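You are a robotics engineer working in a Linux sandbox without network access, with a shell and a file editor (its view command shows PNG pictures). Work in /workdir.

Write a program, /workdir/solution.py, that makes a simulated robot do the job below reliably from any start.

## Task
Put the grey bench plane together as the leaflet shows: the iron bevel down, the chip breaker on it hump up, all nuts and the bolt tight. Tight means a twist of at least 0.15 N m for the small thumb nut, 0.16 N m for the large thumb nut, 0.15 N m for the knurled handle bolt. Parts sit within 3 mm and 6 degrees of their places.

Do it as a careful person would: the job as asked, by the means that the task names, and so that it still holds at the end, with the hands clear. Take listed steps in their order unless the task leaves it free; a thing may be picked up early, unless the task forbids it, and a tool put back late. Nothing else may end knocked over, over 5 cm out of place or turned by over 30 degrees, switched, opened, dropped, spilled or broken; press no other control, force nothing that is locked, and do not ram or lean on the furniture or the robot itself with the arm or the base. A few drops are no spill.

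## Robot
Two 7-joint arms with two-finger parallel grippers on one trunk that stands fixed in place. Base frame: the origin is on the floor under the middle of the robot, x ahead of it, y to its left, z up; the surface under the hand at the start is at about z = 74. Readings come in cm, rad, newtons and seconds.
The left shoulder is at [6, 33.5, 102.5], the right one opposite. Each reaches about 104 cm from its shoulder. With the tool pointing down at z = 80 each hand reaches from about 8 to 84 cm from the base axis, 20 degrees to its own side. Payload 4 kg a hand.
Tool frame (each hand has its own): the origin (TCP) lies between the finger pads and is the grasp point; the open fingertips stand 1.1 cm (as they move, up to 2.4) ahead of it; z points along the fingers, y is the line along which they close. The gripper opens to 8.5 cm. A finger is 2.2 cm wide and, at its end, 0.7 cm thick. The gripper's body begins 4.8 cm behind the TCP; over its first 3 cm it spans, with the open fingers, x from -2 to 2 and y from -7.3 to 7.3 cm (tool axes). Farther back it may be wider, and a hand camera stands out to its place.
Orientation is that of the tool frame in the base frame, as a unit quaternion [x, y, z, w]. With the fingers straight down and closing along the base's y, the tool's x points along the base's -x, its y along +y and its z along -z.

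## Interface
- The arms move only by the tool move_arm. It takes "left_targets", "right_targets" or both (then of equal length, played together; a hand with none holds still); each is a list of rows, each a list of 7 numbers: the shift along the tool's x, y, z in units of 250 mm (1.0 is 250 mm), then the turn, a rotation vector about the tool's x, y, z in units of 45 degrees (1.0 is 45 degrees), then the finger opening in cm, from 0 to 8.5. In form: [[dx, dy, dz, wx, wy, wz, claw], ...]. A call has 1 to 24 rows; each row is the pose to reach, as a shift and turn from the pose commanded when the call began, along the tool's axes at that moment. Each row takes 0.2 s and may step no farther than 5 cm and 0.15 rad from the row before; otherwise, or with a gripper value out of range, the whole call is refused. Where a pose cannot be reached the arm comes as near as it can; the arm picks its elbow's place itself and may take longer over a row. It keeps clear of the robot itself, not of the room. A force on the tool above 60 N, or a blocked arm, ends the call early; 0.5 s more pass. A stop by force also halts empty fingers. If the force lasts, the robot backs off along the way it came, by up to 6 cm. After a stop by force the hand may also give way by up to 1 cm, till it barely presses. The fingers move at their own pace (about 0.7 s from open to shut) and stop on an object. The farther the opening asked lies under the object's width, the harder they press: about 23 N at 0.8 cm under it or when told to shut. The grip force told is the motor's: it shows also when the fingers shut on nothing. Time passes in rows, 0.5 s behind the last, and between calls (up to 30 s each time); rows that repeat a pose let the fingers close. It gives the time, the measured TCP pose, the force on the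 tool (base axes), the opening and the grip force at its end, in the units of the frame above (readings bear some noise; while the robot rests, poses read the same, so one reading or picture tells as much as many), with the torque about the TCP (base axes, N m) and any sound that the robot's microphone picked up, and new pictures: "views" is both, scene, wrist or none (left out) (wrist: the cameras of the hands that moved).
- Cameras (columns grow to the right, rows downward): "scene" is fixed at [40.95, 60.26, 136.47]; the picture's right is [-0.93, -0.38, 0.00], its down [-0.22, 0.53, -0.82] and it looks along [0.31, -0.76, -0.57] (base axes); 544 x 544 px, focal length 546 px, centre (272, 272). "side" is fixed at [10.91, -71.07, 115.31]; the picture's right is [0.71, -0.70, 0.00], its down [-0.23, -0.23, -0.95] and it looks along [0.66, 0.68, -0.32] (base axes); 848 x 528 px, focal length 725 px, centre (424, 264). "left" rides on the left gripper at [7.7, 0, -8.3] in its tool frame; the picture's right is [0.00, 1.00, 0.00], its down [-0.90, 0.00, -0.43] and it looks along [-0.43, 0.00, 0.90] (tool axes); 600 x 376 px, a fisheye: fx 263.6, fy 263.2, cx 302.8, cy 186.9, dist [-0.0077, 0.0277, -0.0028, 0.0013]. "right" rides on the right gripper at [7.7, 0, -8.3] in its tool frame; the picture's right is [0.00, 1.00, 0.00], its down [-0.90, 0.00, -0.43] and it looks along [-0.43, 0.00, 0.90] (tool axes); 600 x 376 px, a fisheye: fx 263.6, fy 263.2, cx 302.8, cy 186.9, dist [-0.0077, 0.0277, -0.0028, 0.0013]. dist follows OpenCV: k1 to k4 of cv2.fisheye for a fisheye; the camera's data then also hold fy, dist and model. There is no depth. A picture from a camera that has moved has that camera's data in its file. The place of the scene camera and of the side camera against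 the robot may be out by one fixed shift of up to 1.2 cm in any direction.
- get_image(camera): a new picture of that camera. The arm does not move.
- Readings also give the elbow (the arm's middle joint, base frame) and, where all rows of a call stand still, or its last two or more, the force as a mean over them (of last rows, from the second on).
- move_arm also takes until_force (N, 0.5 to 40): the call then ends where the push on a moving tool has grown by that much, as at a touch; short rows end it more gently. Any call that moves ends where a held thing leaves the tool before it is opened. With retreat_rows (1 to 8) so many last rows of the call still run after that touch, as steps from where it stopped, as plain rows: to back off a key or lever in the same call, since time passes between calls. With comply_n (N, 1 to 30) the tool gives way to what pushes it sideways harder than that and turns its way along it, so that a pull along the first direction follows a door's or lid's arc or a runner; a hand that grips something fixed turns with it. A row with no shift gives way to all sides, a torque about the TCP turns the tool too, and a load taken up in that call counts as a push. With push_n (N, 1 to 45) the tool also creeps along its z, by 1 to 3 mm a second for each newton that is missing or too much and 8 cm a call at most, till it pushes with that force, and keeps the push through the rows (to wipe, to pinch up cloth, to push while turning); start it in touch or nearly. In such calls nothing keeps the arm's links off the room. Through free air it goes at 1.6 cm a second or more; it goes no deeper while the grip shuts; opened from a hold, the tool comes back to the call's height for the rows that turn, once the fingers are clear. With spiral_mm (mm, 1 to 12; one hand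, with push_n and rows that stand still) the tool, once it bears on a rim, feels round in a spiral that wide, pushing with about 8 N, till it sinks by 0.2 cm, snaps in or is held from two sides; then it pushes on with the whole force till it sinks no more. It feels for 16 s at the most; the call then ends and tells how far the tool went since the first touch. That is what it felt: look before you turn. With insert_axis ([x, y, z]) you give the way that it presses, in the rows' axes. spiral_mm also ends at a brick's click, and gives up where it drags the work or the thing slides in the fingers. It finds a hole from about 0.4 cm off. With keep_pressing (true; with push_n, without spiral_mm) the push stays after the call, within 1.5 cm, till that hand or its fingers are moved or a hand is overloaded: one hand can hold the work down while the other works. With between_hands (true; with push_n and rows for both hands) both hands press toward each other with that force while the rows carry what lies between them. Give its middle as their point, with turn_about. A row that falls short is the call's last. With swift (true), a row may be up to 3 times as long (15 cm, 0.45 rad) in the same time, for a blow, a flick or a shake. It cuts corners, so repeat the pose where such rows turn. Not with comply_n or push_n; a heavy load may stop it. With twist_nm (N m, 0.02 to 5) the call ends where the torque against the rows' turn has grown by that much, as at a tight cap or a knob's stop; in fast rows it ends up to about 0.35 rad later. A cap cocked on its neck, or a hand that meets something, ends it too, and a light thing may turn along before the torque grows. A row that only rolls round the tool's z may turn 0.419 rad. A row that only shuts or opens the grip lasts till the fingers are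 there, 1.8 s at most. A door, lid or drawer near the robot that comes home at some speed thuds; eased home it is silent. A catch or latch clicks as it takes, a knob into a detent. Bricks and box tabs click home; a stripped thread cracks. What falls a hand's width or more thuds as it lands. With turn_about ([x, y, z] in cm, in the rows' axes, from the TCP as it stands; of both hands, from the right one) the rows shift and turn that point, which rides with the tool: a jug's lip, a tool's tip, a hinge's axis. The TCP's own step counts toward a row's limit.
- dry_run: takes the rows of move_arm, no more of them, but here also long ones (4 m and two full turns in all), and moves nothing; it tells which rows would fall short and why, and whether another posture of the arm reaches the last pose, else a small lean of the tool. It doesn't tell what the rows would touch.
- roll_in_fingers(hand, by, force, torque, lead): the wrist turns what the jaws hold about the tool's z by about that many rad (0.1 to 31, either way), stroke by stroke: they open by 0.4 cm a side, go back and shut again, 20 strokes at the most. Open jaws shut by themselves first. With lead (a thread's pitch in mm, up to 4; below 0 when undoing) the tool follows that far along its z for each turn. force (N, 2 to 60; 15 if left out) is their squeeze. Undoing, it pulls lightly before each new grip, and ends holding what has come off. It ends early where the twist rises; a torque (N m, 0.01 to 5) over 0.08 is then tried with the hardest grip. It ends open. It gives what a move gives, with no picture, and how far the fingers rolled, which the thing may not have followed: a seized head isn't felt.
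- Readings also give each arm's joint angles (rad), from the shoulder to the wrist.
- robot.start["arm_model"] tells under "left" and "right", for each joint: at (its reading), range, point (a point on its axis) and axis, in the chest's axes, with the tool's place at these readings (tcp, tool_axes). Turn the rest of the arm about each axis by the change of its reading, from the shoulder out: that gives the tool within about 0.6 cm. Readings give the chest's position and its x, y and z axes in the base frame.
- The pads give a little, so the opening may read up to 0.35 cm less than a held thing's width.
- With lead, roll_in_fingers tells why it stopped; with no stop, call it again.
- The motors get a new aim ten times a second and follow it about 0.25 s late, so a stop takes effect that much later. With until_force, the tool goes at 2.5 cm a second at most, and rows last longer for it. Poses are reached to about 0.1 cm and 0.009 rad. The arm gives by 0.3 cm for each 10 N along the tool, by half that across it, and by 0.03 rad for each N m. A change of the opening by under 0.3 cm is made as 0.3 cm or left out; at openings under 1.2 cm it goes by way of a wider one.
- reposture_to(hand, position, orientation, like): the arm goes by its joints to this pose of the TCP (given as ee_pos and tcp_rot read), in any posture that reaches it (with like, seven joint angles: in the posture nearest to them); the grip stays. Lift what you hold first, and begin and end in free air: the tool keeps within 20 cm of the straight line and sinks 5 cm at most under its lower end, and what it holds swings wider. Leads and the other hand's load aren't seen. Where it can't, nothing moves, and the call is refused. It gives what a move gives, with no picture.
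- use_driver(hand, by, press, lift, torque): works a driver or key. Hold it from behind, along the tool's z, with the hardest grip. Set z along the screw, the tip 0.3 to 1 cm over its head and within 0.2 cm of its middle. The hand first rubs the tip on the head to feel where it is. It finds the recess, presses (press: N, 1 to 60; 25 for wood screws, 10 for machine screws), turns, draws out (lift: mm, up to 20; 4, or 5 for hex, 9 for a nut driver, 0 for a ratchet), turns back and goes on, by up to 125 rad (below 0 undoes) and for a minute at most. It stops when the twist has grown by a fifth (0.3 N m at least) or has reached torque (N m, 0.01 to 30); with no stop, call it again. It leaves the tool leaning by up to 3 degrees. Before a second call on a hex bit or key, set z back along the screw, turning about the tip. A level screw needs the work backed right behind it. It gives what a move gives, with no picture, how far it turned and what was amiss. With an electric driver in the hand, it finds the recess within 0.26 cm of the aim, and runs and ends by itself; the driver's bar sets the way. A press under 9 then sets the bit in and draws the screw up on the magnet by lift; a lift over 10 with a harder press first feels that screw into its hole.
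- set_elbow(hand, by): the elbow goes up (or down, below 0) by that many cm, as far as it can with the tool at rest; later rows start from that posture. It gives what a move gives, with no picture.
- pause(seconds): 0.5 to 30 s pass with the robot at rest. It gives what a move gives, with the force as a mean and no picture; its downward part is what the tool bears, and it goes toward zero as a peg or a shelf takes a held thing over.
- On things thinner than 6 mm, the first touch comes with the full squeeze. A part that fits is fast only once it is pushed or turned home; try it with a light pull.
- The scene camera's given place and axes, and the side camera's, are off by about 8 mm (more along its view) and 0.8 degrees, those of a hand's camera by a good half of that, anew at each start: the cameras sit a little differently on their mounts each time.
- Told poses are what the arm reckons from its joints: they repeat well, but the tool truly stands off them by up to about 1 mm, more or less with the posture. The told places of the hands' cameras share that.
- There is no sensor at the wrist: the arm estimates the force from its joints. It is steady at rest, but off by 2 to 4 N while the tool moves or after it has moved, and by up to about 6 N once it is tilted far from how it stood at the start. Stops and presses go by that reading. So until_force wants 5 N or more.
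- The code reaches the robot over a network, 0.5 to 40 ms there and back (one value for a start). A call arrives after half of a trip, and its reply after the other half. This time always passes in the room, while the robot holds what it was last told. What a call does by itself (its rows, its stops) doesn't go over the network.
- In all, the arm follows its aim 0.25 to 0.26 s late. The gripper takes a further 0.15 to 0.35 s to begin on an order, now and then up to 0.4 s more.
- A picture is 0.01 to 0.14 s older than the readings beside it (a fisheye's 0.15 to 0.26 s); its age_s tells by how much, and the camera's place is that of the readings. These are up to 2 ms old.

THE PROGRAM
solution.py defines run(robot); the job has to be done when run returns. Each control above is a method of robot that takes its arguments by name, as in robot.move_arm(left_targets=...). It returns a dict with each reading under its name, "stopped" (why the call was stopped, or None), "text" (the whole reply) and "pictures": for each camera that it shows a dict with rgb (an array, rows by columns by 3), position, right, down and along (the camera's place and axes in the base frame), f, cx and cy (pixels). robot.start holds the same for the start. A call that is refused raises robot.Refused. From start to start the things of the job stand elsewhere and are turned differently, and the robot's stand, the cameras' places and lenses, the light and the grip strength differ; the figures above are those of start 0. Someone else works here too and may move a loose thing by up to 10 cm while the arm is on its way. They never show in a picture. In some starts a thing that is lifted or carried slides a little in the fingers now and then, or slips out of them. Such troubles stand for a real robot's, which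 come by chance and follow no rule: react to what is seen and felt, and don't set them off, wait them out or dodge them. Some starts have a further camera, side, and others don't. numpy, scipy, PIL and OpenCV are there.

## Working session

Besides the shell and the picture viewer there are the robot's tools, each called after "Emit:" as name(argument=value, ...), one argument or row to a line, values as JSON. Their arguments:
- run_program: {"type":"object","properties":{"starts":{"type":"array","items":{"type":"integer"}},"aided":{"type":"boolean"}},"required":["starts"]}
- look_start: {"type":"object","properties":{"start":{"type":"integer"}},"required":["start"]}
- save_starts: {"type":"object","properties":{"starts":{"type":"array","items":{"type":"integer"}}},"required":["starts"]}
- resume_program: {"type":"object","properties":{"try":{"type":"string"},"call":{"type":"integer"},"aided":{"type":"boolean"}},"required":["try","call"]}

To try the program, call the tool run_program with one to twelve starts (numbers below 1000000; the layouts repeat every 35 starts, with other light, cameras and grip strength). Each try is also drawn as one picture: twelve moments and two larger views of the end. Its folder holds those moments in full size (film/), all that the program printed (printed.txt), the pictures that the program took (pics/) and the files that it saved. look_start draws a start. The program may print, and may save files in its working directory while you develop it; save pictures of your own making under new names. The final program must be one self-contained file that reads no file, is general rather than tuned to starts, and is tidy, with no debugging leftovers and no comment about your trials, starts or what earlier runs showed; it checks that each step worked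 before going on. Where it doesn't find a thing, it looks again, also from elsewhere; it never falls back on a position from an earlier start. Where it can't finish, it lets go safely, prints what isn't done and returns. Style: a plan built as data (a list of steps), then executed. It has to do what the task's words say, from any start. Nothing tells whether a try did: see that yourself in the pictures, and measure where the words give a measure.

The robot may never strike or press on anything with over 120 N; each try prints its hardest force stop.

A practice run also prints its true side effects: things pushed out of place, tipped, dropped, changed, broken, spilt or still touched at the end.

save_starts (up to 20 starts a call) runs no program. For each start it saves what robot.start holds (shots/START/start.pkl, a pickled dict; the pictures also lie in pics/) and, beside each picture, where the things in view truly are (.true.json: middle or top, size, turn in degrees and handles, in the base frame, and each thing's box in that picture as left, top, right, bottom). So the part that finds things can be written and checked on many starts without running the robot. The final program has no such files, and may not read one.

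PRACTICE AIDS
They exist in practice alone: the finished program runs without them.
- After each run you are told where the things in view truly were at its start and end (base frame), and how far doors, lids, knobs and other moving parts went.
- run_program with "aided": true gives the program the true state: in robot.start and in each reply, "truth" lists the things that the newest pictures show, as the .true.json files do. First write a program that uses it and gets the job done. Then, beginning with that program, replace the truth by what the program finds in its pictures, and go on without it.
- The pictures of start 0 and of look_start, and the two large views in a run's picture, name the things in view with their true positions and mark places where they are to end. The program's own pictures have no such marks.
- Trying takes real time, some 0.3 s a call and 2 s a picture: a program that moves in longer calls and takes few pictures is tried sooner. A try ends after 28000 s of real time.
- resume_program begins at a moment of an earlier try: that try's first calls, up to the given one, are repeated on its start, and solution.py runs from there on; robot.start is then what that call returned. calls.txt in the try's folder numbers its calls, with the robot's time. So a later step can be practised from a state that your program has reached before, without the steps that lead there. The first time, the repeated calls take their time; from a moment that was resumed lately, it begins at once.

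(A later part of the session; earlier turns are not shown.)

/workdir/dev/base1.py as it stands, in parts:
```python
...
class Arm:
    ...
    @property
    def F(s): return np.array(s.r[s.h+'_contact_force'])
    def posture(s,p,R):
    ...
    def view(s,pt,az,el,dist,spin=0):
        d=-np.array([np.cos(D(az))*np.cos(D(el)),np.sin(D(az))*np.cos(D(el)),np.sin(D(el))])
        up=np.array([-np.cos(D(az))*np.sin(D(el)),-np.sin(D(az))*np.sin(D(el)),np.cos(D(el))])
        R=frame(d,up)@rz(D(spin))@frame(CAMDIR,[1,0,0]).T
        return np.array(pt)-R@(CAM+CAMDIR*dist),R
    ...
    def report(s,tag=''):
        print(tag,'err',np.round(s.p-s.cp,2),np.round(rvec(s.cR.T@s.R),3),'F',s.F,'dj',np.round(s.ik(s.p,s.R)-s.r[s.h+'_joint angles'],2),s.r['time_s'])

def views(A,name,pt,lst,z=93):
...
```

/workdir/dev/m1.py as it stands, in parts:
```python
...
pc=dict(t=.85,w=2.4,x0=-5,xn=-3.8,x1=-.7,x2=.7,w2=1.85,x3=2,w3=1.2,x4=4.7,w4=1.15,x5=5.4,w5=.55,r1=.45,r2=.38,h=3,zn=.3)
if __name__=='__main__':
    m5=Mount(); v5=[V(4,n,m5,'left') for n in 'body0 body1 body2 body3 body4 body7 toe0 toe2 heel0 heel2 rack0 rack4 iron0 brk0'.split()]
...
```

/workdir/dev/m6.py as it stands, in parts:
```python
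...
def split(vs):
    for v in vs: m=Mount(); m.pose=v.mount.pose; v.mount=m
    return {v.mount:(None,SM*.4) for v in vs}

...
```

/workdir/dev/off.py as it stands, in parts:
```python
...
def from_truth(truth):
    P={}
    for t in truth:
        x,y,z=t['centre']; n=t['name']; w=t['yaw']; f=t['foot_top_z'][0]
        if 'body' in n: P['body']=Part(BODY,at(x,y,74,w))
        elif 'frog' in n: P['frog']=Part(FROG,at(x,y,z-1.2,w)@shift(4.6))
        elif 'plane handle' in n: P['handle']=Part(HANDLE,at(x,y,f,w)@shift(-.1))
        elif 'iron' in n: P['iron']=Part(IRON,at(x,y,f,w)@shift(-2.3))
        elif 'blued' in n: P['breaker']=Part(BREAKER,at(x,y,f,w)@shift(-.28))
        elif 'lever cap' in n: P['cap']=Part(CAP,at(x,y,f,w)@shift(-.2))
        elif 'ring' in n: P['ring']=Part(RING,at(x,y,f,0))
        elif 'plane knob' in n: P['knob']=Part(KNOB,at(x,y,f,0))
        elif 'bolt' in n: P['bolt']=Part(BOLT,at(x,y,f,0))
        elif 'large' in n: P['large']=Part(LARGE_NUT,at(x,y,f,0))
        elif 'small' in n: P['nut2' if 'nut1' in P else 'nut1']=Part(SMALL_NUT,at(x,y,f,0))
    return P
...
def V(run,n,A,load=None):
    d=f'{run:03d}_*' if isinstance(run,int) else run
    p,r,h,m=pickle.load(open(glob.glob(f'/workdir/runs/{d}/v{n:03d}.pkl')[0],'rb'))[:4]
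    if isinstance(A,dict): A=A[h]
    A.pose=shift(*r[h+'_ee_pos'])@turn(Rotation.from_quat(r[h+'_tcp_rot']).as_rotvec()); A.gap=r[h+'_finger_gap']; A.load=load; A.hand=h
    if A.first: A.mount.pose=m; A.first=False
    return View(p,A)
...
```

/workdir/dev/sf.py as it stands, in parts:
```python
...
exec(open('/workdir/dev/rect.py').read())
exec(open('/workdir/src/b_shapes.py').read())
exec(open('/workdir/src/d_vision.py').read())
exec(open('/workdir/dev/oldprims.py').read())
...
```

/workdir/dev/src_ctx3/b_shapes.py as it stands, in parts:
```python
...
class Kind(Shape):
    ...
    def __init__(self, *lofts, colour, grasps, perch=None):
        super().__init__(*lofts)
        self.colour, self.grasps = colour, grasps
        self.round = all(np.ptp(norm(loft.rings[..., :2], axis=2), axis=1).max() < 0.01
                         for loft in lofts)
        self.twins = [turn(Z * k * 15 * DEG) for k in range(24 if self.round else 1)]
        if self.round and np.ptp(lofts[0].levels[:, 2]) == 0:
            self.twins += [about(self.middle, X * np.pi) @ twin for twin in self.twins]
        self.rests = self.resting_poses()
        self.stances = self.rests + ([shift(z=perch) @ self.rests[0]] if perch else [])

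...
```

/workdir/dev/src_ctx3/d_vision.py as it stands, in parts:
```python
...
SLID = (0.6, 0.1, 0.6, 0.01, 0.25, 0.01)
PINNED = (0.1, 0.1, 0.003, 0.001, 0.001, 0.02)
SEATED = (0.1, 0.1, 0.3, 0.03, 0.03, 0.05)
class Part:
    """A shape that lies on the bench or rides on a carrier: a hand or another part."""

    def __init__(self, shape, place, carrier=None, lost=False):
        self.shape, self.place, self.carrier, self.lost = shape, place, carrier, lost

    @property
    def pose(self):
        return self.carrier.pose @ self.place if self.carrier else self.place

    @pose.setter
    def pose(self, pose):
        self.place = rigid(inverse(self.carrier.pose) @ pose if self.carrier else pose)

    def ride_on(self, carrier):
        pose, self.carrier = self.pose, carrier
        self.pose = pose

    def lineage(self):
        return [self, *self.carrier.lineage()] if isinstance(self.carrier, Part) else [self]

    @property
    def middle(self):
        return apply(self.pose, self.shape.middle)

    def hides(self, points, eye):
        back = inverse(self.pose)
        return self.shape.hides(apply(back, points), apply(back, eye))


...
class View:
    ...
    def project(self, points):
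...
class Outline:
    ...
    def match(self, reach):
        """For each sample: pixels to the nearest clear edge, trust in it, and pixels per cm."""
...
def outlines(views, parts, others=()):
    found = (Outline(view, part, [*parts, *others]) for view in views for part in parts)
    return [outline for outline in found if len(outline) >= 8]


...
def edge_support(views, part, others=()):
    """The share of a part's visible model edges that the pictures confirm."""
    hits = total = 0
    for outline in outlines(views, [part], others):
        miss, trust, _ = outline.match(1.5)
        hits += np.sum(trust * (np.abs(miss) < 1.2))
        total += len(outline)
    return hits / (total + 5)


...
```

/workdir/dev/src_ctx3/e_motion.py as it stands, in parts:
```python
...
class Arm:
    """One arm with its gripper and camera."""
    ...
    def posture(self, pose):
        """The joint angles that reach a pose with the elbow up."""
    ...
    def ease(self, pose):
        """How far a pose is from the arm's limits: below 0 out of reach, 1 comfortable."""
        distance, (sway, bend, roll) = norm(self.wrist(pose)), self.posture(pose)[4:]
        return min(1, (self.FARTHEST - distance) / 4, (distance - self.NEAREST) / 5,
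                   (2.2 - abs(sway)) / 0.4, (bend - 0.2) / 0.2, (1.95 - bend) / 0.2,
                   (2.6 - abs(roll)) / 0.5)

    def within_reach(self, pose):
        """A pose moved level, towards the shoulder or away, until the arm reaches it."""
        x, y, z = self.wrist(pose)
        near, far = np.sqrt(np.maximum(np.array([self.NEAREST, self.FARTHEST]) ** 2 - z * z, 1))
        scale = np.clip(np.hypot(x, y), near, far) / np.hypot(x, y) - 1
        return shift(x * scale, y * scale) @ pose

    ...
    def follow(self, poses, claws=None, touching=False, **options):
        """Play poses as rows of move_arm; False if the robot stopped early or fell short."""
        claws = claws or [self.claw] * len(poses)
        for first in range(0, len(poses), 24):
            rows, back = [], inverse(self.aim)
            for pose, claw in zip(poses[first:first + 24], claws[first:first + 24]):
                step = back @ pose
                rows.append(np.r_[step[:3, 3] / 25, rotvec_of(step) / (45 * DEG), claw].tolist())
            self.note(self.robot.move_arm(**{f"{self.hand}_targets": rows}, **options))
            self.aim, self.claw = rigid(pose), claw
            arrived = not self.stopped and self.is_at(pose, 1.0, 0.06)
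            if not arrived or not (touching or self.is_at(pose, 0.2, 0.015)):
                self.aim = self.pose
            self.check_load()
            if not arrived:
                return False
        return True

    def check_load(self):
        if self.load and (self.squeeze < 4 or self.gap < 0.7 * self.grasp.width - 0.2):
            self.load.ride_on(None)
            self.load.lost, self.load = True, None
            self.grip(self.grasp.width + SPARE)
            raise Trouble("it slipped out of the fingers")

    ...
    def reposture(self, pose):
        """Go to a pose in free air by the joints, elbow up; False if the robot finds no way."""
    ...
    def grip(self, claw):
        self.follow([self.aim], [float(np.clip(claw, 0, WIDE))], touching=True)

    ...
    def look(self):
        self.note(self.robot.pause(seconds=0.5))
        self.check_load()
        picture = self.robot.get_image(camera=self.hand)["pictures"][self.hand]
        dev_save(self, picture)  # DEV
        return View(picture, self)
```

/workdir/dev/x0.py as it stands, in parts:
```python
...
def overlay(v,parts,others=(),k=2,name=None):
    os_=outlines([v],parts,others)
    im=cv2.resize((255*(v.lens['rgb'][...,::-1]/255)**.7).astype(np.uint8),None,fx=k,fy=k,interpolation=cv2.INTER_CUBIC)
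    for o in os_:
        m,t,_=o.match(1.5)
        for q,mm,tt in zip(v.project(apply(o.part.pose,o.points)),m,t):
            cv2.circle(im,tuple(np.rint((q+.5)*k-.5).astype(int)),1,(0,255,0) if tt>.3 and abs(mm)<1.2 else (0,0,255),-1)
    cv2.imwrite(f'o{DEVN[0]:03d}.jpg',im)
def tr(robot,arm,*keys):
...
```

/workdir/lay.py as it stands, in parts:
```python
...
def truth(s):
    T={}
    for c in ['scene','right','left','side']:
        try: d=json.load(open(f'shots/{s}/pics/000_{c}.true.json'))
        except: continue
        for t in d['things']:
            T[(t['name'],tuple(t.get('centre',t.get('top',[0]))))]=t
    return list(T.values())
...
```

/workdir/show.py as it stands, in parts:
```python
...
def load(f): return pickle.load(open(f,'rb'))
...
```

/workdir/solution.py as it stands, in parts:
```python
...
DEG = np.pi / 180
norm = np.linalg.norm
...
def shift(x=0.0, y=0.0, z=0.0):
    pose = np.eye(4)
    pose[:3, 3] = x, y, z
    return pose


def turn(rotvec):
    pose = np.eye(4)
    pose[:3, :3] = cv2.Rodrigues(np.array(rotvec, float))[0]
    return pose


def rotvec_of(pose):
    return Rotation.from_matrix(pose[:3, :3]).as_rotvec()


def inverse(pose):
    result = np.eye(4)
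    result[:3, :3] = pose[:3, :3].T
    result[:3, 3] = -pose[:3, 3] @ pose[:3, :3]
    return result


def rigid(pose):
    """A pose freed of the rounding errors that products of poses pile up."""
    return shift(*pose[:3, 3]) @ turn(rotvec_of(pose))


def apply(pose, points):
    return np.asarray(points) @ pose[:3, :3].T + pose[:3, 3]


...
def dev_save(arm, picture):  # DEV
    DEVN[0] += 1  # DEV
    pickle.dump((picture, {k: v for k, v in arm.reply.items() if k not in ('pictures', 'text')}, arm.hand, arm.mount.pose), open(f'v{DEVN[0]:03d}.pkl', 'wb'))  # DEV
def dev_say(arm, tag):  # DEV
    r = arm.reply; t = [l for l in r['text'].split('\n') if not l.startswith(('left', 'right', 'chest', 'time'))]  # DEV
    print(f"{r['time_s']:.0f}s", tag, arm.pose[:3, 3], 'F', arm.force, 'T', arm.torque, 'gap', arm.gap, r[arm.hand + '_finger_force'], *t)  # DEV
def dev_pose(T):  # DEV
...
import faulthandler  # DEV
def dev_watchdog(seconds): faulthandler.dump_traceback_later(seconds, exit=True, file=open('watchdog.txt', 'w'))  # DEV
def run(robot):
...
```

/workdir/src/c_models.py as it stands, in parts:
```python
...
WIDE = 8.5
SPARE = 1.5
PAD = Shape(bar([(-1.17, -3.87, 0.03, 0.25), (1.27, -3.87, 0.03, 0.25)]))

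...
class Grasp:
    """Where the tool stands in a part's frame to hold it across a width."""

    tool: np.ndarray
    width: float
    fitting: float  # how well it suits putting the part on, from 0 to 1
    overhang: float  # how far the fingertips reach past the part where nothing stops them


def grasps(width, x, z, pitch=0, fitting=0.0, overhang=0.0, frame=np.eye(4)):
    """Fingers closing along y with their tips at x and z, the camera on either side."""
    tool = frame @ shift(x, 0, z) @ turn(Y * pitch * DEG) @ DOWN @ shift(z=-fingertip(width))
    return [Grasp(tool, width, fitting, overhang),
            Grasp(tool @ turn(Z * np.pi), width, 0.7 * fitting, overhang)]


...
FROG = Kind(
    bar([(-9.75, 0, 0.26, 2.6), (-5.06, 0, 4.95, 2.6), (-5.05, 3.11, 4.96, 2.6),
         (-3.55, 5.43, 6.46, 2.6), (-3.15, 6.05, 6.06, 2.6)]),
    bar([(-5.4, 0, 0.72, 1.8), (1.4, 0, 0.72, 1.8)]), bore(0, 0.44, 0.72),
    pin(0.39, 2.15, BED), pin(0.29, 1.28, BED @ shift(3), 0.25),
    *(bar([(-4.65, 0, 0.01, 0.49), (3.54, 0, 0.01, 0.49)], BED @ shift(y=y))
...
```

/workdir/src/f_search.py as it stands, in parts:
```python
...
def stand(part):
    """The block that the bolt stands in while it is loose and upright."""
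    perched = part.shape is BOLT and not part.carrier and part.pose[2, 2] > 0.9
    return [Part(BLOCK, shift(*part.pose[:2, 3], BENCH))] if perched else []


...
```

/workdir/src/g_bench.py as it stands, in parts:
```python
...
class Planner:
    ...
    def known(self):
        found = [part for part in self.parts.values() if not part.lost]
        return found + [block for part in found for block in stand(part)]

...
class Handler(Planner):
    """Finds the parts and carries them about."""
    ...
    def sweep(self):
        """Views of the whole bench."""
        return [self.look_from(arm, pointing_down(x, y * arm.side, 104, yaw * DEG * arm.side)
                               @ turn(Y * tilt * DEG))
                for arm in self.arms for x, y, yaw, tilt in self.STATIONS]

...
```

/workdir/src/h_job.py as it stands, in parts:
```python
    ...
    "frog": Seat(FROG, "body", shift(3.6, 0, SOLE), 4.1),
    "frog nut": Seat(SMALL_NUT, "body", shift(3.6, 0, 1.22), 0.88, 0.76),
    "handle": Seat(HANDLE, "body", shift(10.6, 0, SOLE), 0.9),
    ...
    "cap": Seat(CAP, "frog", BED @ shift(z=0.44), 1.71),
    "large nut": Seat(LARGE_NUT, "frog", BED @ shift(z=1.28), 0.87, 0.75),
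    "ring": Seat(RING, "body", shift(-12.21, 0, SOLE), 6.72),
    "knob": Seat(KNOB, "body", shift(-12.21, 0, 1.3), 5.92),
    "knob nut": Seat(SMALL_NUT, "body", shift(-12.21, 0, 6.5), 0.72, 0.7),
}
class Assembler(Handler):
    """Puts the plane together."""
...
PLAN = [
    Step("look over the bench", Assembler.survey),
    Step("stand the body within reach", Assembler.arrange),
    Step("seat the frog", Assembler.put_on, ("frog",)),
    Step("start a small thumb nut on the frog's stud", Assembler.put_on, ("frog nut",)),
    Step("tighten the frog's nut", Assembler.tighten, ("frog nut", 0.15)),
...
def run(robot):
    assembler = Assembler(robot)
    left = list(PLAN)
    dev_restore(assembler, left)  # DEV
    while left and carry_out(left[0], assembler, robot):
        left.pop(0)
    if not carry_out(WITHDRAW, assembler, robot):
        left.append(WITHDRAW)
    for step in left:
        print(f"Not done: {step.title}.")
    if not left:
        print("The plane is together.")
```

```bash
cd /workdir && python - <<'EOF'
def sub(p,a,b):
    s=open(p).read(); assert s.count(a)==1,(p,a,s.count(a)); open(p,'w').write(s.replace(a,b))
sub('src/b_shapes.py','self.colour, self.grasps = colour, grasps','self.colour, self.grasps, self.perch = colour, grasps, perch')
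sub('src/c_models.py','''where nothing stops them
''','''where nothing stops them

    @property
    def opening(self):
        return min(self.width + 1.5, WIDE)
''')
sub('src/c_models.py','SPARE = 1.5\n','')
sub('src/e_motion.py','self.grip(self.grasp.width + SPARE)','self.grip(self.grasp.opening)')
sub('src/d_vision.py','''    def hides(self, points, eye):
        back''','''    @property
    def points(self):
        return apply(self.pose, self.shape.skin)

    def hides(self, points, eye):
        back''')
sub('src/d_vision.py','PINNED =','NUDGED = (0.3, 0.3, 0.1, 0.003, 0.003, 0.03)\nPINNED =')
sub('src/e_motion.py','''    def within_reach(self, pose):
        """A pose moved level, towards the shoulder or away, until the arm reaches it."""
''','''    def raised(self, pose, height):
        """A pose brought up to a height, and towards the shoulder or away till it is in reach."""
        pose = shift(z=max(0, height - pose[2, 3])) @ pose
''')
EOF
cat > src/z_dev.py <<'EOF'
import pickle, time, sys, zlib, faulthandler, traceback
np.set_printoptions(suppress=True, linewidth=200, precision=3)
DEVN = [0]; DEVT = dict(time=0, truth={}, calls=0); BLOB = None; DEV_PICS = True
def dev_save(arm, picture):
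    DEVN[0] += 1
    pickle.dump((picture, {k: v for k, v in arm.reply.items() if k not in ('pictures', 'text')}, arm.hand, arm.mount.pose, dev_state(DEVT['job'], False) if 'job' in DEVT else None, DEVT.get('now')), open(f'v{DEVN[0]:03d}.pkl', 'wb'))
def dev_say(arm, tag):
    r = arm.reply; t = [l[:110] for l in r['text'].split('\n') if not l.startswith(('left', 'right', 'chest', 'time'))]
    print(f"   {r['time_s']:.0f}s", tag, 'F', arm.force, 'gap', arm.gap, arm.squeeze, *t)
def dev_pose(T):
    return '[' + ' '.join(f'{v:.2f}' for v in T[:3, 3]) + '|' + ' '.join(f'{v:.1f}' for v in rotvec_of(T) / DEG) + ']'
def dev_watchdog(seconds): faulthandler.dump_traceback_later(seconds, exit=True, file=open('watchdog.txt', 'w'))
def dev_drift(arm):
    d = arm.joints - arm.posture(arm.pose)
    if abs(d).max() > 0.9: print('   drift', arm.hand, d, arm.joints)
DEV_NAMES = {'body': 'body', 'frog': 'frog', 'handle': 'plane handle', 'iron': 'iron', 'breaker': 'blued', 'cap': 'lever cap', 'ring': 'ring', 'knob': 'plane knob', 'bolt': 'bolt', 'large nut': 'large', 'frog nut': 'small', 'knob nut': 'small'}
def dev_check(tag, part, support, views, marks=None):
    job = DEVT['job']; name = next((n for n, p in job.parts.items() if p is part), '?'); extra = ''
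    ts = [t for t in DEVT.get('now') or [] if DEV_NAMES.get(name, '#') in t['name']]
    if ts:
        mid = apply(part.pose, (-4.6, 0, 1.2)) if part.shape is FROG else part.middle
        t = min(ts, key=lambda t: norm(mid - t['centre'])); extra = f"err {np.round(mid - t['centre'], 2)} tilt {t['tilt']} yaw {t['yaw']}"
    print(f"   {DEVT['time']:.0f}s v{DEVN[0]} {name} {tag} s={support:.2f}", dev_pose(part.pose) if tag.startswith(('locate', 'plane')) else '', extra)
    if not DEV_PICS: return
    v = views[-1]; k = 2
    im = cv2.resize((255 * (v.lens['rgb'][..., ::-1] / 255) ** .7).astype(np.uint8), None, fx=k, fy=k, interpolation=cv2.INTER_CUBIC)
    for o in outlines([v], list({part, *(marks or []), *([v.arm.load] if v.arm.load else [])}), job.known()):
        m, t, _ = o.match(1.5)
        for q, mm, tt in zip(o.view.project(apply(o.part.pose, o.points)), m, t):
            cv2.circle(im, tuple(np.rint((q + .5) * k - .5).astype(int)), 1, (0, 255, 0) if tt > .3 and abs(mm) < 1.2 else (0, 0, 255), -1)
    cv2.imwrite(f'o{DEVN[0]:03d}.jpg', im)
def dev_state(job, full=True):
    names = {id(p): n for n, p in job.parts.items()}; names.update({id(a): a.hand for a in job.arms})
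    return dict(arms=[(a.mount.pose, a.mount.wood, a.claw, a.aim) for a in job.arms], parts={n: (p.place, names.get(id(p.carrier)), p.lost) for n, p in job.parts.items()},
                ground=full and (np.int16(np.rint(job.fixtures * 10)), np.int16(np.rint(job.taken * 10))))
def dev_load(job, state):
    for a, (m, w, c, aim) in zip(job.arms, state['arms']): a.mount.pose, a.mount.wood, a.claw, a.aim = m, w, c, aim
    things = {**job.parts, **{a.hand: a for a in job.arms}, None: None}
    for n, (place, carrier, lost) in state['parts'].items(): p = job.parts[n]; p.place, p.carrier, p.lost = place, things[carrier], lost
    if state['ground']: job.fixtures, job.taken = (g / 10 for g in state['ground'])
def dev_step(step, job):
    i = PLAN.index(step) if step in PLAN else 99
    print(f"== {i} {step.title} t={DEVT['time']:.0f} call={DEVT['calls']} real={time.time() - DEVT['t0']:.0f}")
    if DEV_PICS: dev_watchdog(1200); pickle.dump((i, DEVT['calls'], dev_state(job)), open(f"s{DEVT['calls']:04d}.pkl", 'wb'))
    if time.time() - DEVT['t0'] > 3600: raise SystemExit('too long')
class DevRobot:
    def __init__(s, r): s.r, s.start, s.Refused = r, r.start, r.Refused
    def __getattr__(s, name):
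        def call(**k):
            DEVT['calls'] += 1; reply = getattr(s.r, name)(**k); DEVT['time'] = reply.get('time_s', DEVT['time'])
            if name == 'get_image': DEVT['now'] = reply.get('truth')
            for l in reply['text'].split('\n'):
                if any(w in l for w in ('thud', 'crack', 'click', 'left the tool', 'sound')): print(f"   {DEVT['time']:.0f}s !!", l[:150])
            return reply
        return call
def dev_restore(job, left):
    DEVT['job'] = job; DEVT['t0'] = time.time()
    if BLOB:
        i, DEVT['calls'], state = pickle.loads(zlib.decompress(BLOB)); dev_load(job, state); del left[:i]
run_plain = run
def run(robot):
    out = sys.stdout; sys.stdout = open('log.txt', 'w', 1)
    try: run_plain(DevRobot(robot))
    except BaseException: traceback.print_exc(file=sys.stdout); raise
    finally:
        sys.stdout = out
        print(*[l for l in open('log.txt') if l.startswith(('Trying', 'Not done', 'The plane'))][:14], sep='')
EOF
cat > build.sh <<'EOF'
#!/bin/bash
# build.sh            -> development solution.py (log.txt, pictures, watchdog)
# build.sh state.pkl  -> the same, resuming from a saved step
# build.sh final      -> the finished program
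cd /workdir
if [ "$1" = final ]; then cat src/[a-y]_*.py | grep -v '# DEV$' > solution.py
else cat src/[a-z]_*.py > solution.py
  [ -n "$1" ] && python3 -c "import zlib;print('BLOB=',repr(zlib.compress(open('$1','rb').read())))" >> solution.py
  [ -n "$2" ] && cat $2 >> solution.py
fi
python3 -m py_compile solution.py && wc -l solution.py
EOF
chmod +x build.sh
cat > dev/mock.py <<'EOF'
# kinematic mock: checks the planning logic without vision or physics
exec(open('/workdir/dev/off.py').read()); cv2.setNumThreads(1)
import io,contextlib,os
DEV_PICS=False
NAMES={'large nut':'large','frog nut':'nut1','knob nut':'nut2'}
class Mock:
    class Refused(Exception): pass
    def __init__(s,S):
        s.start=pickle.load(open(f'/workdir/shots/{S%35}/start.pkl','rb')); s.t=0; s.job=None; s.worst=9; s.ease=1
        s.P={h:shift(*s.start[h+'_ee_pos'])@turn(Rotation.from_quat(s.start[h+'_tcp_rot']).as_rotvec()) for h in('left','right')}; s.claw=dict(left=8.5,right=8.5)
    def reply(s):
        r=dict(time_s=s.t,stopped=None,text='')
        for h,P in s.P.items():
            w=s.width.get(h,0) if hasattr(s,'width') else 0
            r.update({h+'_ee_pos':P[:3,3],h+'_tcp_rot':Rotation.from_matrix(P[:3,:3]).as_quat(),h+'_contact_force':np.zeros(3),h+'_ft_torque':-P[:3,2]*.3*(s.claw[h]<w),h+'_finger_gap':max(s.claw[h],w),h+'_finger_force':35*(s.claw[h]<w),h+'_joint angles':next(a for a in s.job.arms if a.hand==h).posture(P)})
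        return r
    def move_arm(s,**k):
        h='left' if 'left_targets' in k else 'right'; P0=s.P[h]; arm=next(a for a in s.job.arms if a.hand==h)
        for r in k[h+'_targets']:
            r=np.array(r); Q=rigid(P0@shift(*r[:3]*25)@turn(r[3:6]*45*DEG)); d=inverse(s.P[h])@Q; v=rotvec_of(d)
            if norm(d[:3,3])>5 or (norm(v)>.15 and (norm(v)>.419 or norm(v[:2])>1e-4 or norm(d[:3,3])>.01)) or not 0<=r[6]<=8.5: raise s.Refused(f'row {dev_pose(d)}')
            s.P[h]=Q; s.claw[h]=r[6]; s.t+=.2; s.ease=min(s.ease,arm.ease(Q))
        s.t+=.5; return s.reply()
    def pause(s,seconds): s.t+=seconds; return s.reply()
    def reposture_to(s,hand,position,orientation,like): s.P[hand]=shift(*position)@turn(Rotation.from_quat(orientation).as_rotvec()); return s.reply()
def box(lo,hi): return np.stack(np.meshgrid(*[np.arange(a,b+.01,.6) for a,b in zip(lo,hi)]),-1).reshape(-1,3)
def survey(job):
    for a in job.arms: a.reposture(a.home)
    job.sweep()
    T=from_truth(truth(S%35)); f=[x for x in glob.glob('/workdir/dev/det*.pkl') if int(x[16:-4])%35==S%35]
    for n,p in job.parts.items(): p.pose=T[NAMES.get(n,n)].pose; p.lost=False
    if f:
        P,ms,g=pickle.load(open(f[0],'rb')); job.fixtures,job.taken=g['points'],g['taken']
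        for n in('handle','knob'):
            if n in P and P[n][2,2]<.9: job.parts[n].pose=P[n]
    else:
        fx,fy=T['frog'].pose[:2,3]; fy+=4.6; cx=T['cap'].middle[0]; ix,iy=T['iron'].middle[:2]
        job.fixtures=np.r_[box((cx-6,iy-3.5,75.2),(ix+4,iy+3.5,75.2)),box((fx+7.5,fy-7,74.9),(fx+11.5,fy+9,74.9)),box((fx-3,fy-33,75.8),(fx+22,fy-21,75.8))]
        d=cKDTree(np.concatenate([p.points[:,:2] for p in job.parts.values()])).query(job.fixtures[:,:2])[0]; job.fixtures=job.fixtures[d>1.3]
        job.taken=np.r_[job.fixtures[:,:2],box((24,-60,0),(fx-6,54,0))[:,:2],box((24,iy+9,0),(100,60,0))[:,:2],box((fx+30,-10,0),(100,40,0))[:,:2]]
    job.fixtures=np.r_[job.fixtures,stand(job.parts['bolt'])[0].points]
    if SETUP: SETUP(job)
SETUP=None
PLAN[0].action=survey
def look(arm):
    arm.robot.t+=.5; arm.robot.pics=getattr(arm.robot,'pics',0)+1
    class V: pass
    v=V(); v.arm=arm; return v
Arm.look=look
Handler.locate=lambda s,v,p:None; Handler.locate_load=lambda s,v,carried=True:None; Assembler.locate_plane=lambda s,v,seat:None
def best_fit(views,part,trials,others=()): part.pose=trials[0 if getattr(part,'wound',0) else -1][0]; return .8
_grab=Handler.grab
def grab(s,arm,part,grasp): arm.robot.width={**getattr(arm.robot,'width',{}),arm.hand:grasp.width}; _grab(s,arm,part,grasp)
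Handler.grab=grab
_free=Assembler.free_roll
def free_roll(s,arm,part,tool): part.wound=1; arm.robot.width[arm.hand]=part.shape.grasps[0].width; return _free(s,arm,part,tool)
Assembler.free_roll=free_roll
Assembler.catch_thread=lambda s,arm,seat:None
_init=Assembler.__init__
def init(s,robot): _init(s,robot); robot.job=s
Assembler.__init__=init
def mock(s,tag=''):
    global S; S=s; m=Mock(S); o=io.StringIO(); t0=time.time()
    with contextlib.redirect_stdout(o):
        try: run_plain(m)
        except Exception: traceback.print_exc(file=sys.stdout)
    L=o.getvalue().split('\n'); open(f'/tmp/mock{S}{tag}.txt','w').write(o.getvalue())
    import re
    routes=' '.join(re.sub(r'\s+route (.)\w+ g(\d+) ([\d.]+)\*([\d.]+).*?(False|True)?\)?$',lambda x:f"{x[1].upper()}{x[2]}:{float(x[3])*float(x[4]):.1f}"+('>' if x[0].endswith('False)') else '^' if x[0].endswith('True)') else ''),l) for l in L if l.startswith('   route'))
    print(S,tag,f'{time.time()-t0:.0f}s sim {m.t:.0f} pics {m.pics} ease {m.ease:.1f}',routes,'arcs',[round(float(l.split()[2])-float(l.split()[1]),1) for l in L if l.startswith('   roll')],*sorted({l for l in L if l.startswith(('Trying','Traceback'))}),flush=True)
if __name__=='__main__':
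    for s in map(int,sys.argv[1:]): mock(s)
EOF
cat /tmp/o1.txt /tmp/o2.txt; OMP_NUM_THREADS=1 timeout 200 python dev/mock.py 11; tail -20 /tmp/mock11.txt | cut -c1-200
```

```text
37 106 20075 frog:1.3/0.79/0.1 iron:1.7/0.88/0.1 breaker:1.7/0.86/0.0 cap:1.6/0.80/0.1 handle:1.3/0.86/0.4 knob:1.5/0.82/0.1 ring:1.2/0.91/0.0/z-1.0 large:1.7/0.85/0.1 nut1:1.4/0.72/0.1 nut2:1.4/0.79/0.1 bolt:1.1/0.73/0.6
62 103 25190 frog:1.5/0.89/0.1 iron:1.7/0.91/0.1 breaker:1.8/0.88/0.1 cap:1.6/0.85/0.1 handle:1.3/0.67/0.9 knob:1.4/0.84/0.1 ring:0.4/0.30/49.0 large:1.6/0.86/0.1 nut1:1.6/0.88/0.0 nut2:1.5/0.85/0.1 bolt:1.4/0.91/0.1
11  52s sim 792 pics 101 ease 0.1 L0:0.3 L0:0.9 R0:0.8 R0:0.6 L0:0.4 L0:0.3 L1:0.2 L0:0.3 L0:0.2 R1:0.4> L0:0.9 L0:0.9 arcs [0.9, 2.3, 1.1, 2.3]
   624s grab F [0. 0. 0.] gap 3.5 35.0 
   636s put down [-0.00 -0.00 0.00|-0.0 -0.0 -0.0] F [0. 0. 0.] gap 3.5 35.0 
   route left g0 0.96*0.92 of 0.91 False
   653s grab F [0. 0. 0.] gap 3.5 35.0 
   661s hover [0.00 0.00 0.00|0.0 -0.0 -0.0] F [0. 0. 0.] gap 3.5 35.0 
   667s lower -0.30 [-0.00 0.00 -0.30|0.0 -0.0 75.0] F [0. 0. 0.] gap 3.5 35.0 
   0s v0 knob inspect [0.00 -0.00 0.00|0.0 0.0 0.0] s=0.80  
== 15 start a small thumb nut on the knob's stud t=0 call=0 real=45
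   route left g0 1.00*0.90 of 0.90 False
   677s grab F [0. 0. 0.] gap 2.08 35.0 
   684s hover [0.00 -0.00 0.00|-0.0 -0.0 -0.0] F [0. 0. 0.] gap 2.08 35.0 
   688s lower -0.30 [-0.00 0.00 0.40|0.0 -0.0 95.1] F [0. 0. 0.] gap 2.08 35.0 
   0s v0 knob nut inspect [0.00 -0.00 0.70|0.0 0.0 0.0] s=0.80  
== 16 tighten the knob's nut t=0 call=0 real=50
   0s v0 knob nut inspect [0.00 -0.00 0.70|0.0 0.0 0.0] s=0.80  
   roll -1.15 1.15 height 0.70
   784s wrench 0.300 of 0.200 n 9 sd 0.00 0.00 F [0. 0. 0.] gap 2.08 35.0 
   0s v0 knob nut inspect [0.00 -0.00 0.00|0.0 0.0 0.0] s=0.80  
== 99 take the hands clear t=0 call=0 real=52
The plane is together.
```

```bash
cd /workdir && ./build.sh
```

```text
1825 solution.py
```

Emit:
run_program(
  starts=[11,5,7,13],
  aided=true,
)

```text
start 11: the program crashed; ended at 110 s after 58 calls; force stops 0; side effects: none; picture: runs/025_start11/film.png
truly, at the start (base frame, cm): grey plane body middle [55.5, 11.9, 77.6], turned -91.0 degrees; plane frog middle [44.5, -11.8, 75.2], turned -90.0 degrees; plane handle middle [62.4, -6.6, 79.7], turned 3.0 degrees; new plane iron middle [64.0, 40.2, 75.7], turned -90.0 degrees; blued chip breaker middle [55.0, 40.1, 75.9], turned -90.0 degrees; brass lever cap middle [45.7, 38.2, 76.0], turned -96.0 degrees; steel knob ring middle [65.3, 3.5, 74.4], turned 109.0 degrees; plane knob middle [60.1, -29.1, 76.6], turned 110.0 degrees; small thumb nut middle [64.7, 13.7, 74.9], turned 32.0 degrees; knurled handle bolt middle [66.0, -18.5, 81.2], turned -90.0 degrees; large thumb nut middle [65.8, 23.8, 74.7], turned 136.0 degrees; small thumb nut middle [46.2, 22.7, 74.9], turned -104.0 degrees; narrow chip breaker middle [56.0, -39.0, 75.6], turned -90.0 degrees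; wide chip breaker middle [47.0, -39.0, 75.6], turned -90.0 degrees; medium chip breaker middle [65.0, -39.0, 75.6], turned -90.0 degrees; plane leaflet middle [86.1, 27.2, 87.3], turned -105.0 degrees
truly, at the end (base frame, cm): grey plane body middle [55.5, 11.9, 77.6], turned -91.0 degrees; plane frog middle [44.5, -11.8, 75.2], turned -90.0 degrees; plane handle middle [62.4, -6.6, 79.7], turned 3.0 degrees; new plane iron middle [64.0, 40.2, 75.7], turned -90.0 degrees; blued chip breaker middle [55.0, 40.1, 75.9], turned -90.0 degrees; brass lever cap middle [45.7, 38.2, 76.0], turned -96.0 degrees; steel knob ring middle [65.3, 3.5, 74.4], turned 109.0 degrees; plane knob middle [60.1, -29.1, 76.6], turned 110.0 degrees; small thumb nut middle [64.7, 13.7, 74.9], turned 32.0 degrees; knurled handle bolt middle [66.0, -18.5, 81.2], turned -90.0 degrees; large thumb nut middle [65.8, 23.8, 74.7], turned 136.0 degrees; small thumb nut middle [46.2, 22.7, 74.9], turned -104.0 degrees; plane leaflet middle [86.1, 27.2, 87.3], turned -105.0 degrees

Traceback (most recent call last):
  File "solution.py", line 1821, in run
    try: run_plain(DevRobot(robot))
         ~~~~~~~~~^^^^^^^^^^^^^^^^^
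  File "solution.py", line 1751, in run
    while left and carry_out(left[0], assembler, robot):
                   ~~~~~~~~~^^^^^^^^^^^^^^^^^^^^^^^^^^^
  File "solution.py", line 1740, in carry_out
    step.action(assembler, *step.arguments)
    ~~~~~~~~~~~^^^^^^^^^^^^^^^^^^^^^^^^^^^^
  File "solution.py", line 1298, in survey
    scan.find(part, self.known())
    ~~~~~~~~~^^^^^^^^^^^^^^^^^^^^
  File "solution.py", line 986, in find
    field = self.field(kind, [other for other in known if other.shape.colour == kind.colour
                                                          ^^^^^^^^^^^^^^^^^^
AttributeError: 'Shape' object has no attribute 'colour'. Did you mean: 'contour'?

start 5: the program ran to its end; ended at 563 s after 314 calls; force stops 0; side effects: none; picture: runs/025_start5/film.png
truly, at the start (base frame, cm): grey plane body middle [51.5, 4.8, 77.6], turned -101.0 degrees; plane frog middle [44.5, -21.8, 75.2], turned -90.0 degrees; plane handle middle [66.1, -20.5, 79.7], turned -157.0 degrees; new plane iron middle [64.0, 30.2, 75.7], turned -90.0 degrees; blued chip breaker middle [55.0, 30.1, 75.9], turned -90.0 degrees; brass lever cap middle [47.6, 30.2, 76.0], turned -92.0 degrees; steel knob ring middle [39.7, -3.6, 74.4], turned -31.0 degrees; plane knob middle [63.7, -36.1, 76.6], turned 167.0 degrees; small thumb nut middle [41.2, 7.0, 74.9], turned -70.0 degrees; knurled handle bolt middle [66.0, -28.5, 81.2], turned -90.0 degrees; large thumb nut middle [58.1, 38.8, 74.7], turned 14.0 degrees; small thumb nut middle [61.3, -2.3, 74.9], turned -78.0 degrees
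truly, at the end (base frame, cm): grey plane body middle [51.5, 4.8, 77.6], turned -101.0 degrees; plane frog middle [44.5, -21.8, 75.2], turned -90.0 degrees; plane handle middle [66.1, -20.5, 79.7], turned -157.0 degrees; new plane iron middle [64.0, 30.2, 75.7], turned -90.0 degrees; blued chip breaker middle [55.0, 30.1, 75.9], turned -90.0 degrees; brass lever cap middle [47.6, 30.2, 76.0], turned -92.0 degrees; steel knob ring middle [39.7, -3.6, 74.4], turned -31.0 degrees; plane knob middle [63.7, -36.1, 76.6], turned 167.0 degrees; small thumb nut middle [41.2, 7.0, 74.9], turned -70.0 degrees; knurled handle bolt middle [66.0, -28.5, 81.2], turned -90.0 degrees; large thumb nut middle [58.1, 38.8, 74.7], turned 14.0 degrees; small thumb nut middle [61.3, -2.3, 74.9], turned -78.0 degrees; wide chip breaker middle [47.0, -49.0, 75.6], turned -90.0 degrees; narrow chip breaker middle [56.0, -49.0, 75.6], turned -90.0 degrees
Trying to look over the bench: the arm does not get there.
Trying to look over the bench: the arm does not get there.
Trying to look over the bench: the arm does not get there.
Trying to look over the bench: the arm does not get there.
Trying to look over the bench: the arm does not get there.
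Trying to look over the bench: the arm does not get there.
Not done: look over the bench.
Not done: stand the body within reach.
Not done: seat the frog.
Not done: start a small thumb nut on the frog's stud.
Not done: tighten the frog's nut.
Not done: set the handle on its pins.
Not done: start the bolt through the handle.
Not done: tighten the handle bolt.

start 7: the program crashed; ended at 109 s after 58 calls; force stops 0; side effects: none; picture: runs/025_start7/film.png
truly, at the start (base frame, cm): grey plane body middle [50.7, 17.4, 77.6], turned -90.0 degrees; plane frog middle [49.5, -11.8, 75.2], turned -90.0 degrees; plane handle middle [76.7, 14.6, 79.7], turned -112.0 degrees; new plane iron middle [69.0, 40.2, 75.7], turned -90.0 degrees; blued chip breaker middle [60.0, 40.1, 75.9], turned -90.0 degrees; brass lever cap middle [50.9, 41.7, 76.0], turned -91.0 degrees; steel knob ring middle [69.1, 19.6, 74.4], turned 72.0 degrees; plane knob middle [57.5, -25.9, 76.6], turned 122.0 degrees; small thumb nut middle [59.3, -2.2, 74.9], turned -20.0 degrees; knurled handle bolt middle [71.0, -18.5, 81.2], turned -90.0 degrees; large thumb nut middle [68.2, 26.7, 74.7], turned 60.0 degrees; small thumb nut middle [66.2, 11.3, 74.9], turned 107.0 degrees; wide chip breaker middle [52.0, -39.0, 75.6], turned -90.0 degrees
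truly, at the end (base frame, cm): grey plane body middle [50.7, 17.4, 77.6], turned -90.0 degrees; plane frog middle [49.5, -11.8, 75.2], turned -90.0 degrees; plane handle middle [76.7, 14.6, 79.7], turned -112.0 degrees; new plane iron middle [69.0, 40.2, 75.7], turned -90.0 degrees; blued chip breaker middle [60.0, 40.1, 75.9], turned -90.0 degrees; brass lever cap middle [50.9, 41.7, 76.0], turned -91.0 degrees; steel knob ring middle [69.1, 19.6, 74.4], turned 72.0 degrees; plane knob middle [57.5, -25.9, 76.6], turned 122.0 degrees; small thumb nut middle [59.3, -2.2, 74.9], turned -20.0 degrees; knurled handle bolt middle [71.0, -18.5, 81.2], turned -90.0 degrees; large thumb nut middle [68.2, 26.7, 74.7], turned 60.0 degrees; small thumb nut middle [66.2, 11.3, 74.9], turned 107.0 degrees

Traceback (most recent call last):
  File "solution.py", line 1821, in run
    try: run_plain(DevRobot(robot))
         ~~~~~~~~~^^^^^^^^^^^^^^^^^
  File "solution.py", line 1751, in run
    while left and carry_out(left[0], assembler, robot):
                   ~~~~~~~~~^^^^^^^^^^^^^^^^^^^^^^^^^^^
  File "solution.py", line 1740, in carry_out
    step.action(assembler, *step.arguments)
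    ~~~~~~~~~~~^^^^^^^^^^^^^^^^^^^^^^^^^^^^
  File "solution.py", line 1298, in survey
    scan.find(part, self.known())
    ~~~~~~~~~^^^^^^^^^^^^^^^^^^^^
  File "solution.py", line 986, in find
    field = self.field(kind, [other for other in known if other.shape.colour == kind.colour
                                                          ^^^^^^^^^^^^^^^^^^
AttributeError: 'Shape' object has no attribute 'colour'. Did you mean: 'contour'?

start 13: the program crashed; ended at 108 s after 58 calls; force stops 0; side effects: none; picture: runs/025_start13/film.png
truly, at the start (base frame, cm): grey plane body middle [62.4, -5.4, 77.6], turned -87.0 degrees; plane frog middle [49.5, -31.8, 75.2], turned -90.0 degrees; plane handle middle [53.7, 4.7, 79.7], turned 76.0 degrees; new plane iron middle [69.0, 20.2, 75.7], turned -90.0 degrees; blued chip breaker middle [60.0, 20.1, 75.9], turned -90.0 degrees; brass lever cap middle [52.4, 20.0, 76.0], turned -89.0 degrees; steel knob ring middle [49.7, -5.0, 74.4], turned 34.0 degrees; plane knob middle [68.7, -28.2, 76.6], turned 56.0 degrees; small thumb nut middle [73.0, -19.4, 74.9], turned 24.0 degrees; knurled handle bolt middle [71.0, -38.5, 81.2], turned -90.0 degrees; large thumb nut middle [73.8, 8.3, 74.7], turned -149.0 degrees; small thumb nut middle [69.5, -3.6, 74.9], turned -91.0 degrees; wide chip breaker middle [52.0, -59.0, 75.6], turned -90.0 degrees; narrow chip breaker middle [61.0, -59.0, 75.6], turned -90.0 degrees
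truly, at the end (base frame, cm): grey plane body middle [62.4, -5.4, 77.6], turned -87.0 degrees; plane frog middle [49.5, -31.8, 75.2], turned -90.0 degrees; plane handle middle [53.7, 4.7, 79.7], turned 76.0 degrees; new plane iron middle [69.0, 20.2, 75.7], turned -90.0 degrees; blued chip breaker middle [60.0, 20.1, 75.9], turned -90.0 degrees; brass lever cap middle [52.4, 20.0, 76.0], turned -89.0 degrees; steel knob ring middle [49.7, -5.0, 74.4], turned 34.0 degrees; plane knob middle [68.7, -28.2, 76.6], turned 56.0 degrees; small thumb nut middle [73.0, -19.4, 74.9], turned 24.0 degrees; knurled handle bolt middle [71.0, -38.5, 81.2], turned -90.0 degrees; large thumb nut middle [73.8, 8.3, 74.7], turned -149.0 degrees; small thumb nut middle [69.5, -3.6, 74.9], turned -91.0 degrees; plane leaflet middle [92.6, -12.2, 87.3], turned -91.0 degrees

Traceback (most recent call last):
  File "solution.py", line 1821, in run
    try: run_plain(DevRobot(robot))
         ~~~~~~~~~^^^^^^^^^^^^^^^^^
  File "solution.py", line 1751, in run
    while left and carry_out(left[0], assembler, robot):
                   ~~~~~~~~~^^^^^^^^^^^^^^^^^^^^^^^^^^^
  File "solution.py", line 1740, in carry_out
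    step.action(assembler, *step.arguments)
    ~~~~~~~~~~~^^^^^^^^^^^^^^^^^^^^^^^^^^^^
  File "solution.py", line 1298, in survey
    scan.find(part, self.known())
    ~~~~~~~~~^^^^^^^^^^^^^^^^^^^^
  File "solution.py", line 986, in find
    field = self.field(kind, [other for other in known if other.shape.colour == kind.colour
                                                          ^^^^^^^^^^^^^^^^^^
AttributeError: 'Shape' object has no attribute 'colour'. Did you mean: 'contour'?
```

```bash
cd /workdir; head -12 runs/025_start5/log.txt | cut -c1-260; grep -E "drift|SHORT|mounts|refus" runs/025_start{11,7,13}/log.txt | cut -c1-220; grep find runs/025_start7/log.txt; python - <<'EOF'
import pickle,numpy as np
np.set_printoptions(suppress=True,precision=2,linewidth=200)
for s in range(35):
    d=pickle.load(open(f'/workdir/shots/{s}/start.pkl','rb'))
    if s in(0,5,11): print(s,d['chest position'],d['left_joint angles'],d['right_joint angles'],np.array(d['arm_model']['left']['range']).T,np.array(d['arm_model']['right']['range']).T)
print({tuple(np.round(pickle.load(open(f'/workdir/shots/{s}/start.pkl','rb'))['chest position'],0)) for s in range(35)})
EOF
```

```text
== 0 look over the bench t=0 call=0 real=0
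   mounts 0.81645435 [-0.40 -0.01 -0.05|-0.3 0.2 0.2] [0.02 0.07 0.08|-0.2 -0.1 -0.1]
   99s SHORT [0.93 1.67 0.89|0.5 0.3 -0.4][ 0.599  0.445 -0.012  0.642  0.01   2.046 -1.471] F [1.7 0.3 1.3] gap 8.53 0.0
reposture refused
Trying to look over the bench: the arm does not get there.
== 0 look over the bench t=100 call=52 real=144
   mounts 0.81570137 [-0.39 -0.04 -0.03|-0.3 0.2 0.2] [0.01 0.08 0.09|-0.2 -0.1 -0.1]
   194s SHORT [0.72 1.13 0.72|1.3 0.3 -0.1][ 0.672  0.449  0.157  0.63  -0.075  2.044 -1.438] F [1.9 0.3 0.8] gap 8.53 0.0
reposture refused
Trying to look over the bench: the arm does not get there.
== 0 look over the bench t=195 call=104 real=258
   mounts 0.8220683 [-0.40 -0.02 -0.07|-0.2 0.2 0.1] [-0.00 0.07 0.08|-0.1 -0.1 -0.1]
runs/025_start11/log.txt:   mounts 0.76172286 [-0.19 -0.19 -0.15|-0.2 0.0 0.3] [0.06 -0.11 -0.49|0.4 0.1 0.4]
runs/025_start11/log.txt:   mounts 0.7771321 [-0.20 -0.18 -0.15|-0.1 0.1 0.3] [0.07 -0.09 -0.52|0.4 0.1 0.4]
runs/025_start7/log.txt:   mounts 0.862175 [-0.09 -0.20 0.23|-0.2 0.9 -0.1] [-0.09 0.17 1.02|0.4 0.2 -0.5]
runs/025_start7/log.txt:   mounts 0.8612996 [0.16 -0.58 0.27|-0.7 0.7 -0.2] [-0.09 0.17 1.02|0.4 0.2 -0.5]
runs/025_start13/log.txt:   mounts 0.8388235 [-0.24 -0.12 -0.50|-0.0 -0.2 -0.1] [-0.14 0.17 0.19|-0.0 0.1 0.5]
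runs/025_start13/log.txt:   mounts 0.85270196 [-0.25 -0.14 -0.49|-0.0 -0.1 -0.1] [-0.14 0.17 0.18|-0.0 0.1 0.4]
   find 1.48 0.74 [68.97 42.61 75.60|-0.0 -0.0 -90.1]
   find 1.42 0.72 [49.51 -16.41 74.00|-0.0 -0.0 -89.6]
   find 1.59 0.92 [76.77 14.79 74.00|0.0 0.1 -112.2]
   find 1.41 0.84 [71.08 -18.47 74.60|-0.0 -0.0 0.5]
    scan.find(part, self.known())
  File "solution.py", line 986, in find
0 [-0.01, 0.01, 102.46] [-0.002, 0.316, -0.654, 1.346, 0.19, 1.545, 2.508] [-0.883, 0.539, -1.513, 1.497, 0.539, 1.604, 2.541] [[-3.05 -2.2  -3.05  0.03 -3.05 -2.04 -3.05]
 [ 3.05  2.2   3.05  2.53  3.05  2.04  3.05]] [[-3.05 -2.2  -3.05  0.03 -3.05 -2.04 -3.05]
 [ 3.05  2.2   3.05  2.53  3.05  2.04  3.05]]
5 [0.0, 0.01, 102.48] [-0.649, 0.466, -1.489, 1.531, 0.464, 1.569, 2.311] [-0.284, 0.272, -0.876, 1.463, 0.208, 1.503, 2.553] [[-3.05 -2.2  -3.05  0.03 -3.05 -2.04 -3.05]
 [ 3.05  2.2   3.05  2.53  3.05  2.04  3.05]] [[-3.05 -2.2  -3.05  0.03 -3.05 -2.04 -3.05]
 [ 3.05  2.2   3.05  2.53  3.05  2.04  3.05]]
11 [0.01, 0.0, 102.48] [-0.394, 0.408, -0.822, 1.541, 0.305, 1.326, 2.681] [-0.091, 0.546, -0.723, 1.384, 0.361, 1.344, 2.503] [[-3.05 -2.2  -3.05  0.03 -3.05 -2.04 -3.05]
 [ 3.05  2.2   3.05  2.53  3.05  2.04  3.05]] [[-3.05 -2.2  -3.05  0.03 -3.05 -2.04 -3.05]
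 [ 3.05  2.2   3.05  2.53  3.05  2.04  3.05]]
{(np.float64(-0.0), np.float64(0.0), np.float64(102.0))}
```

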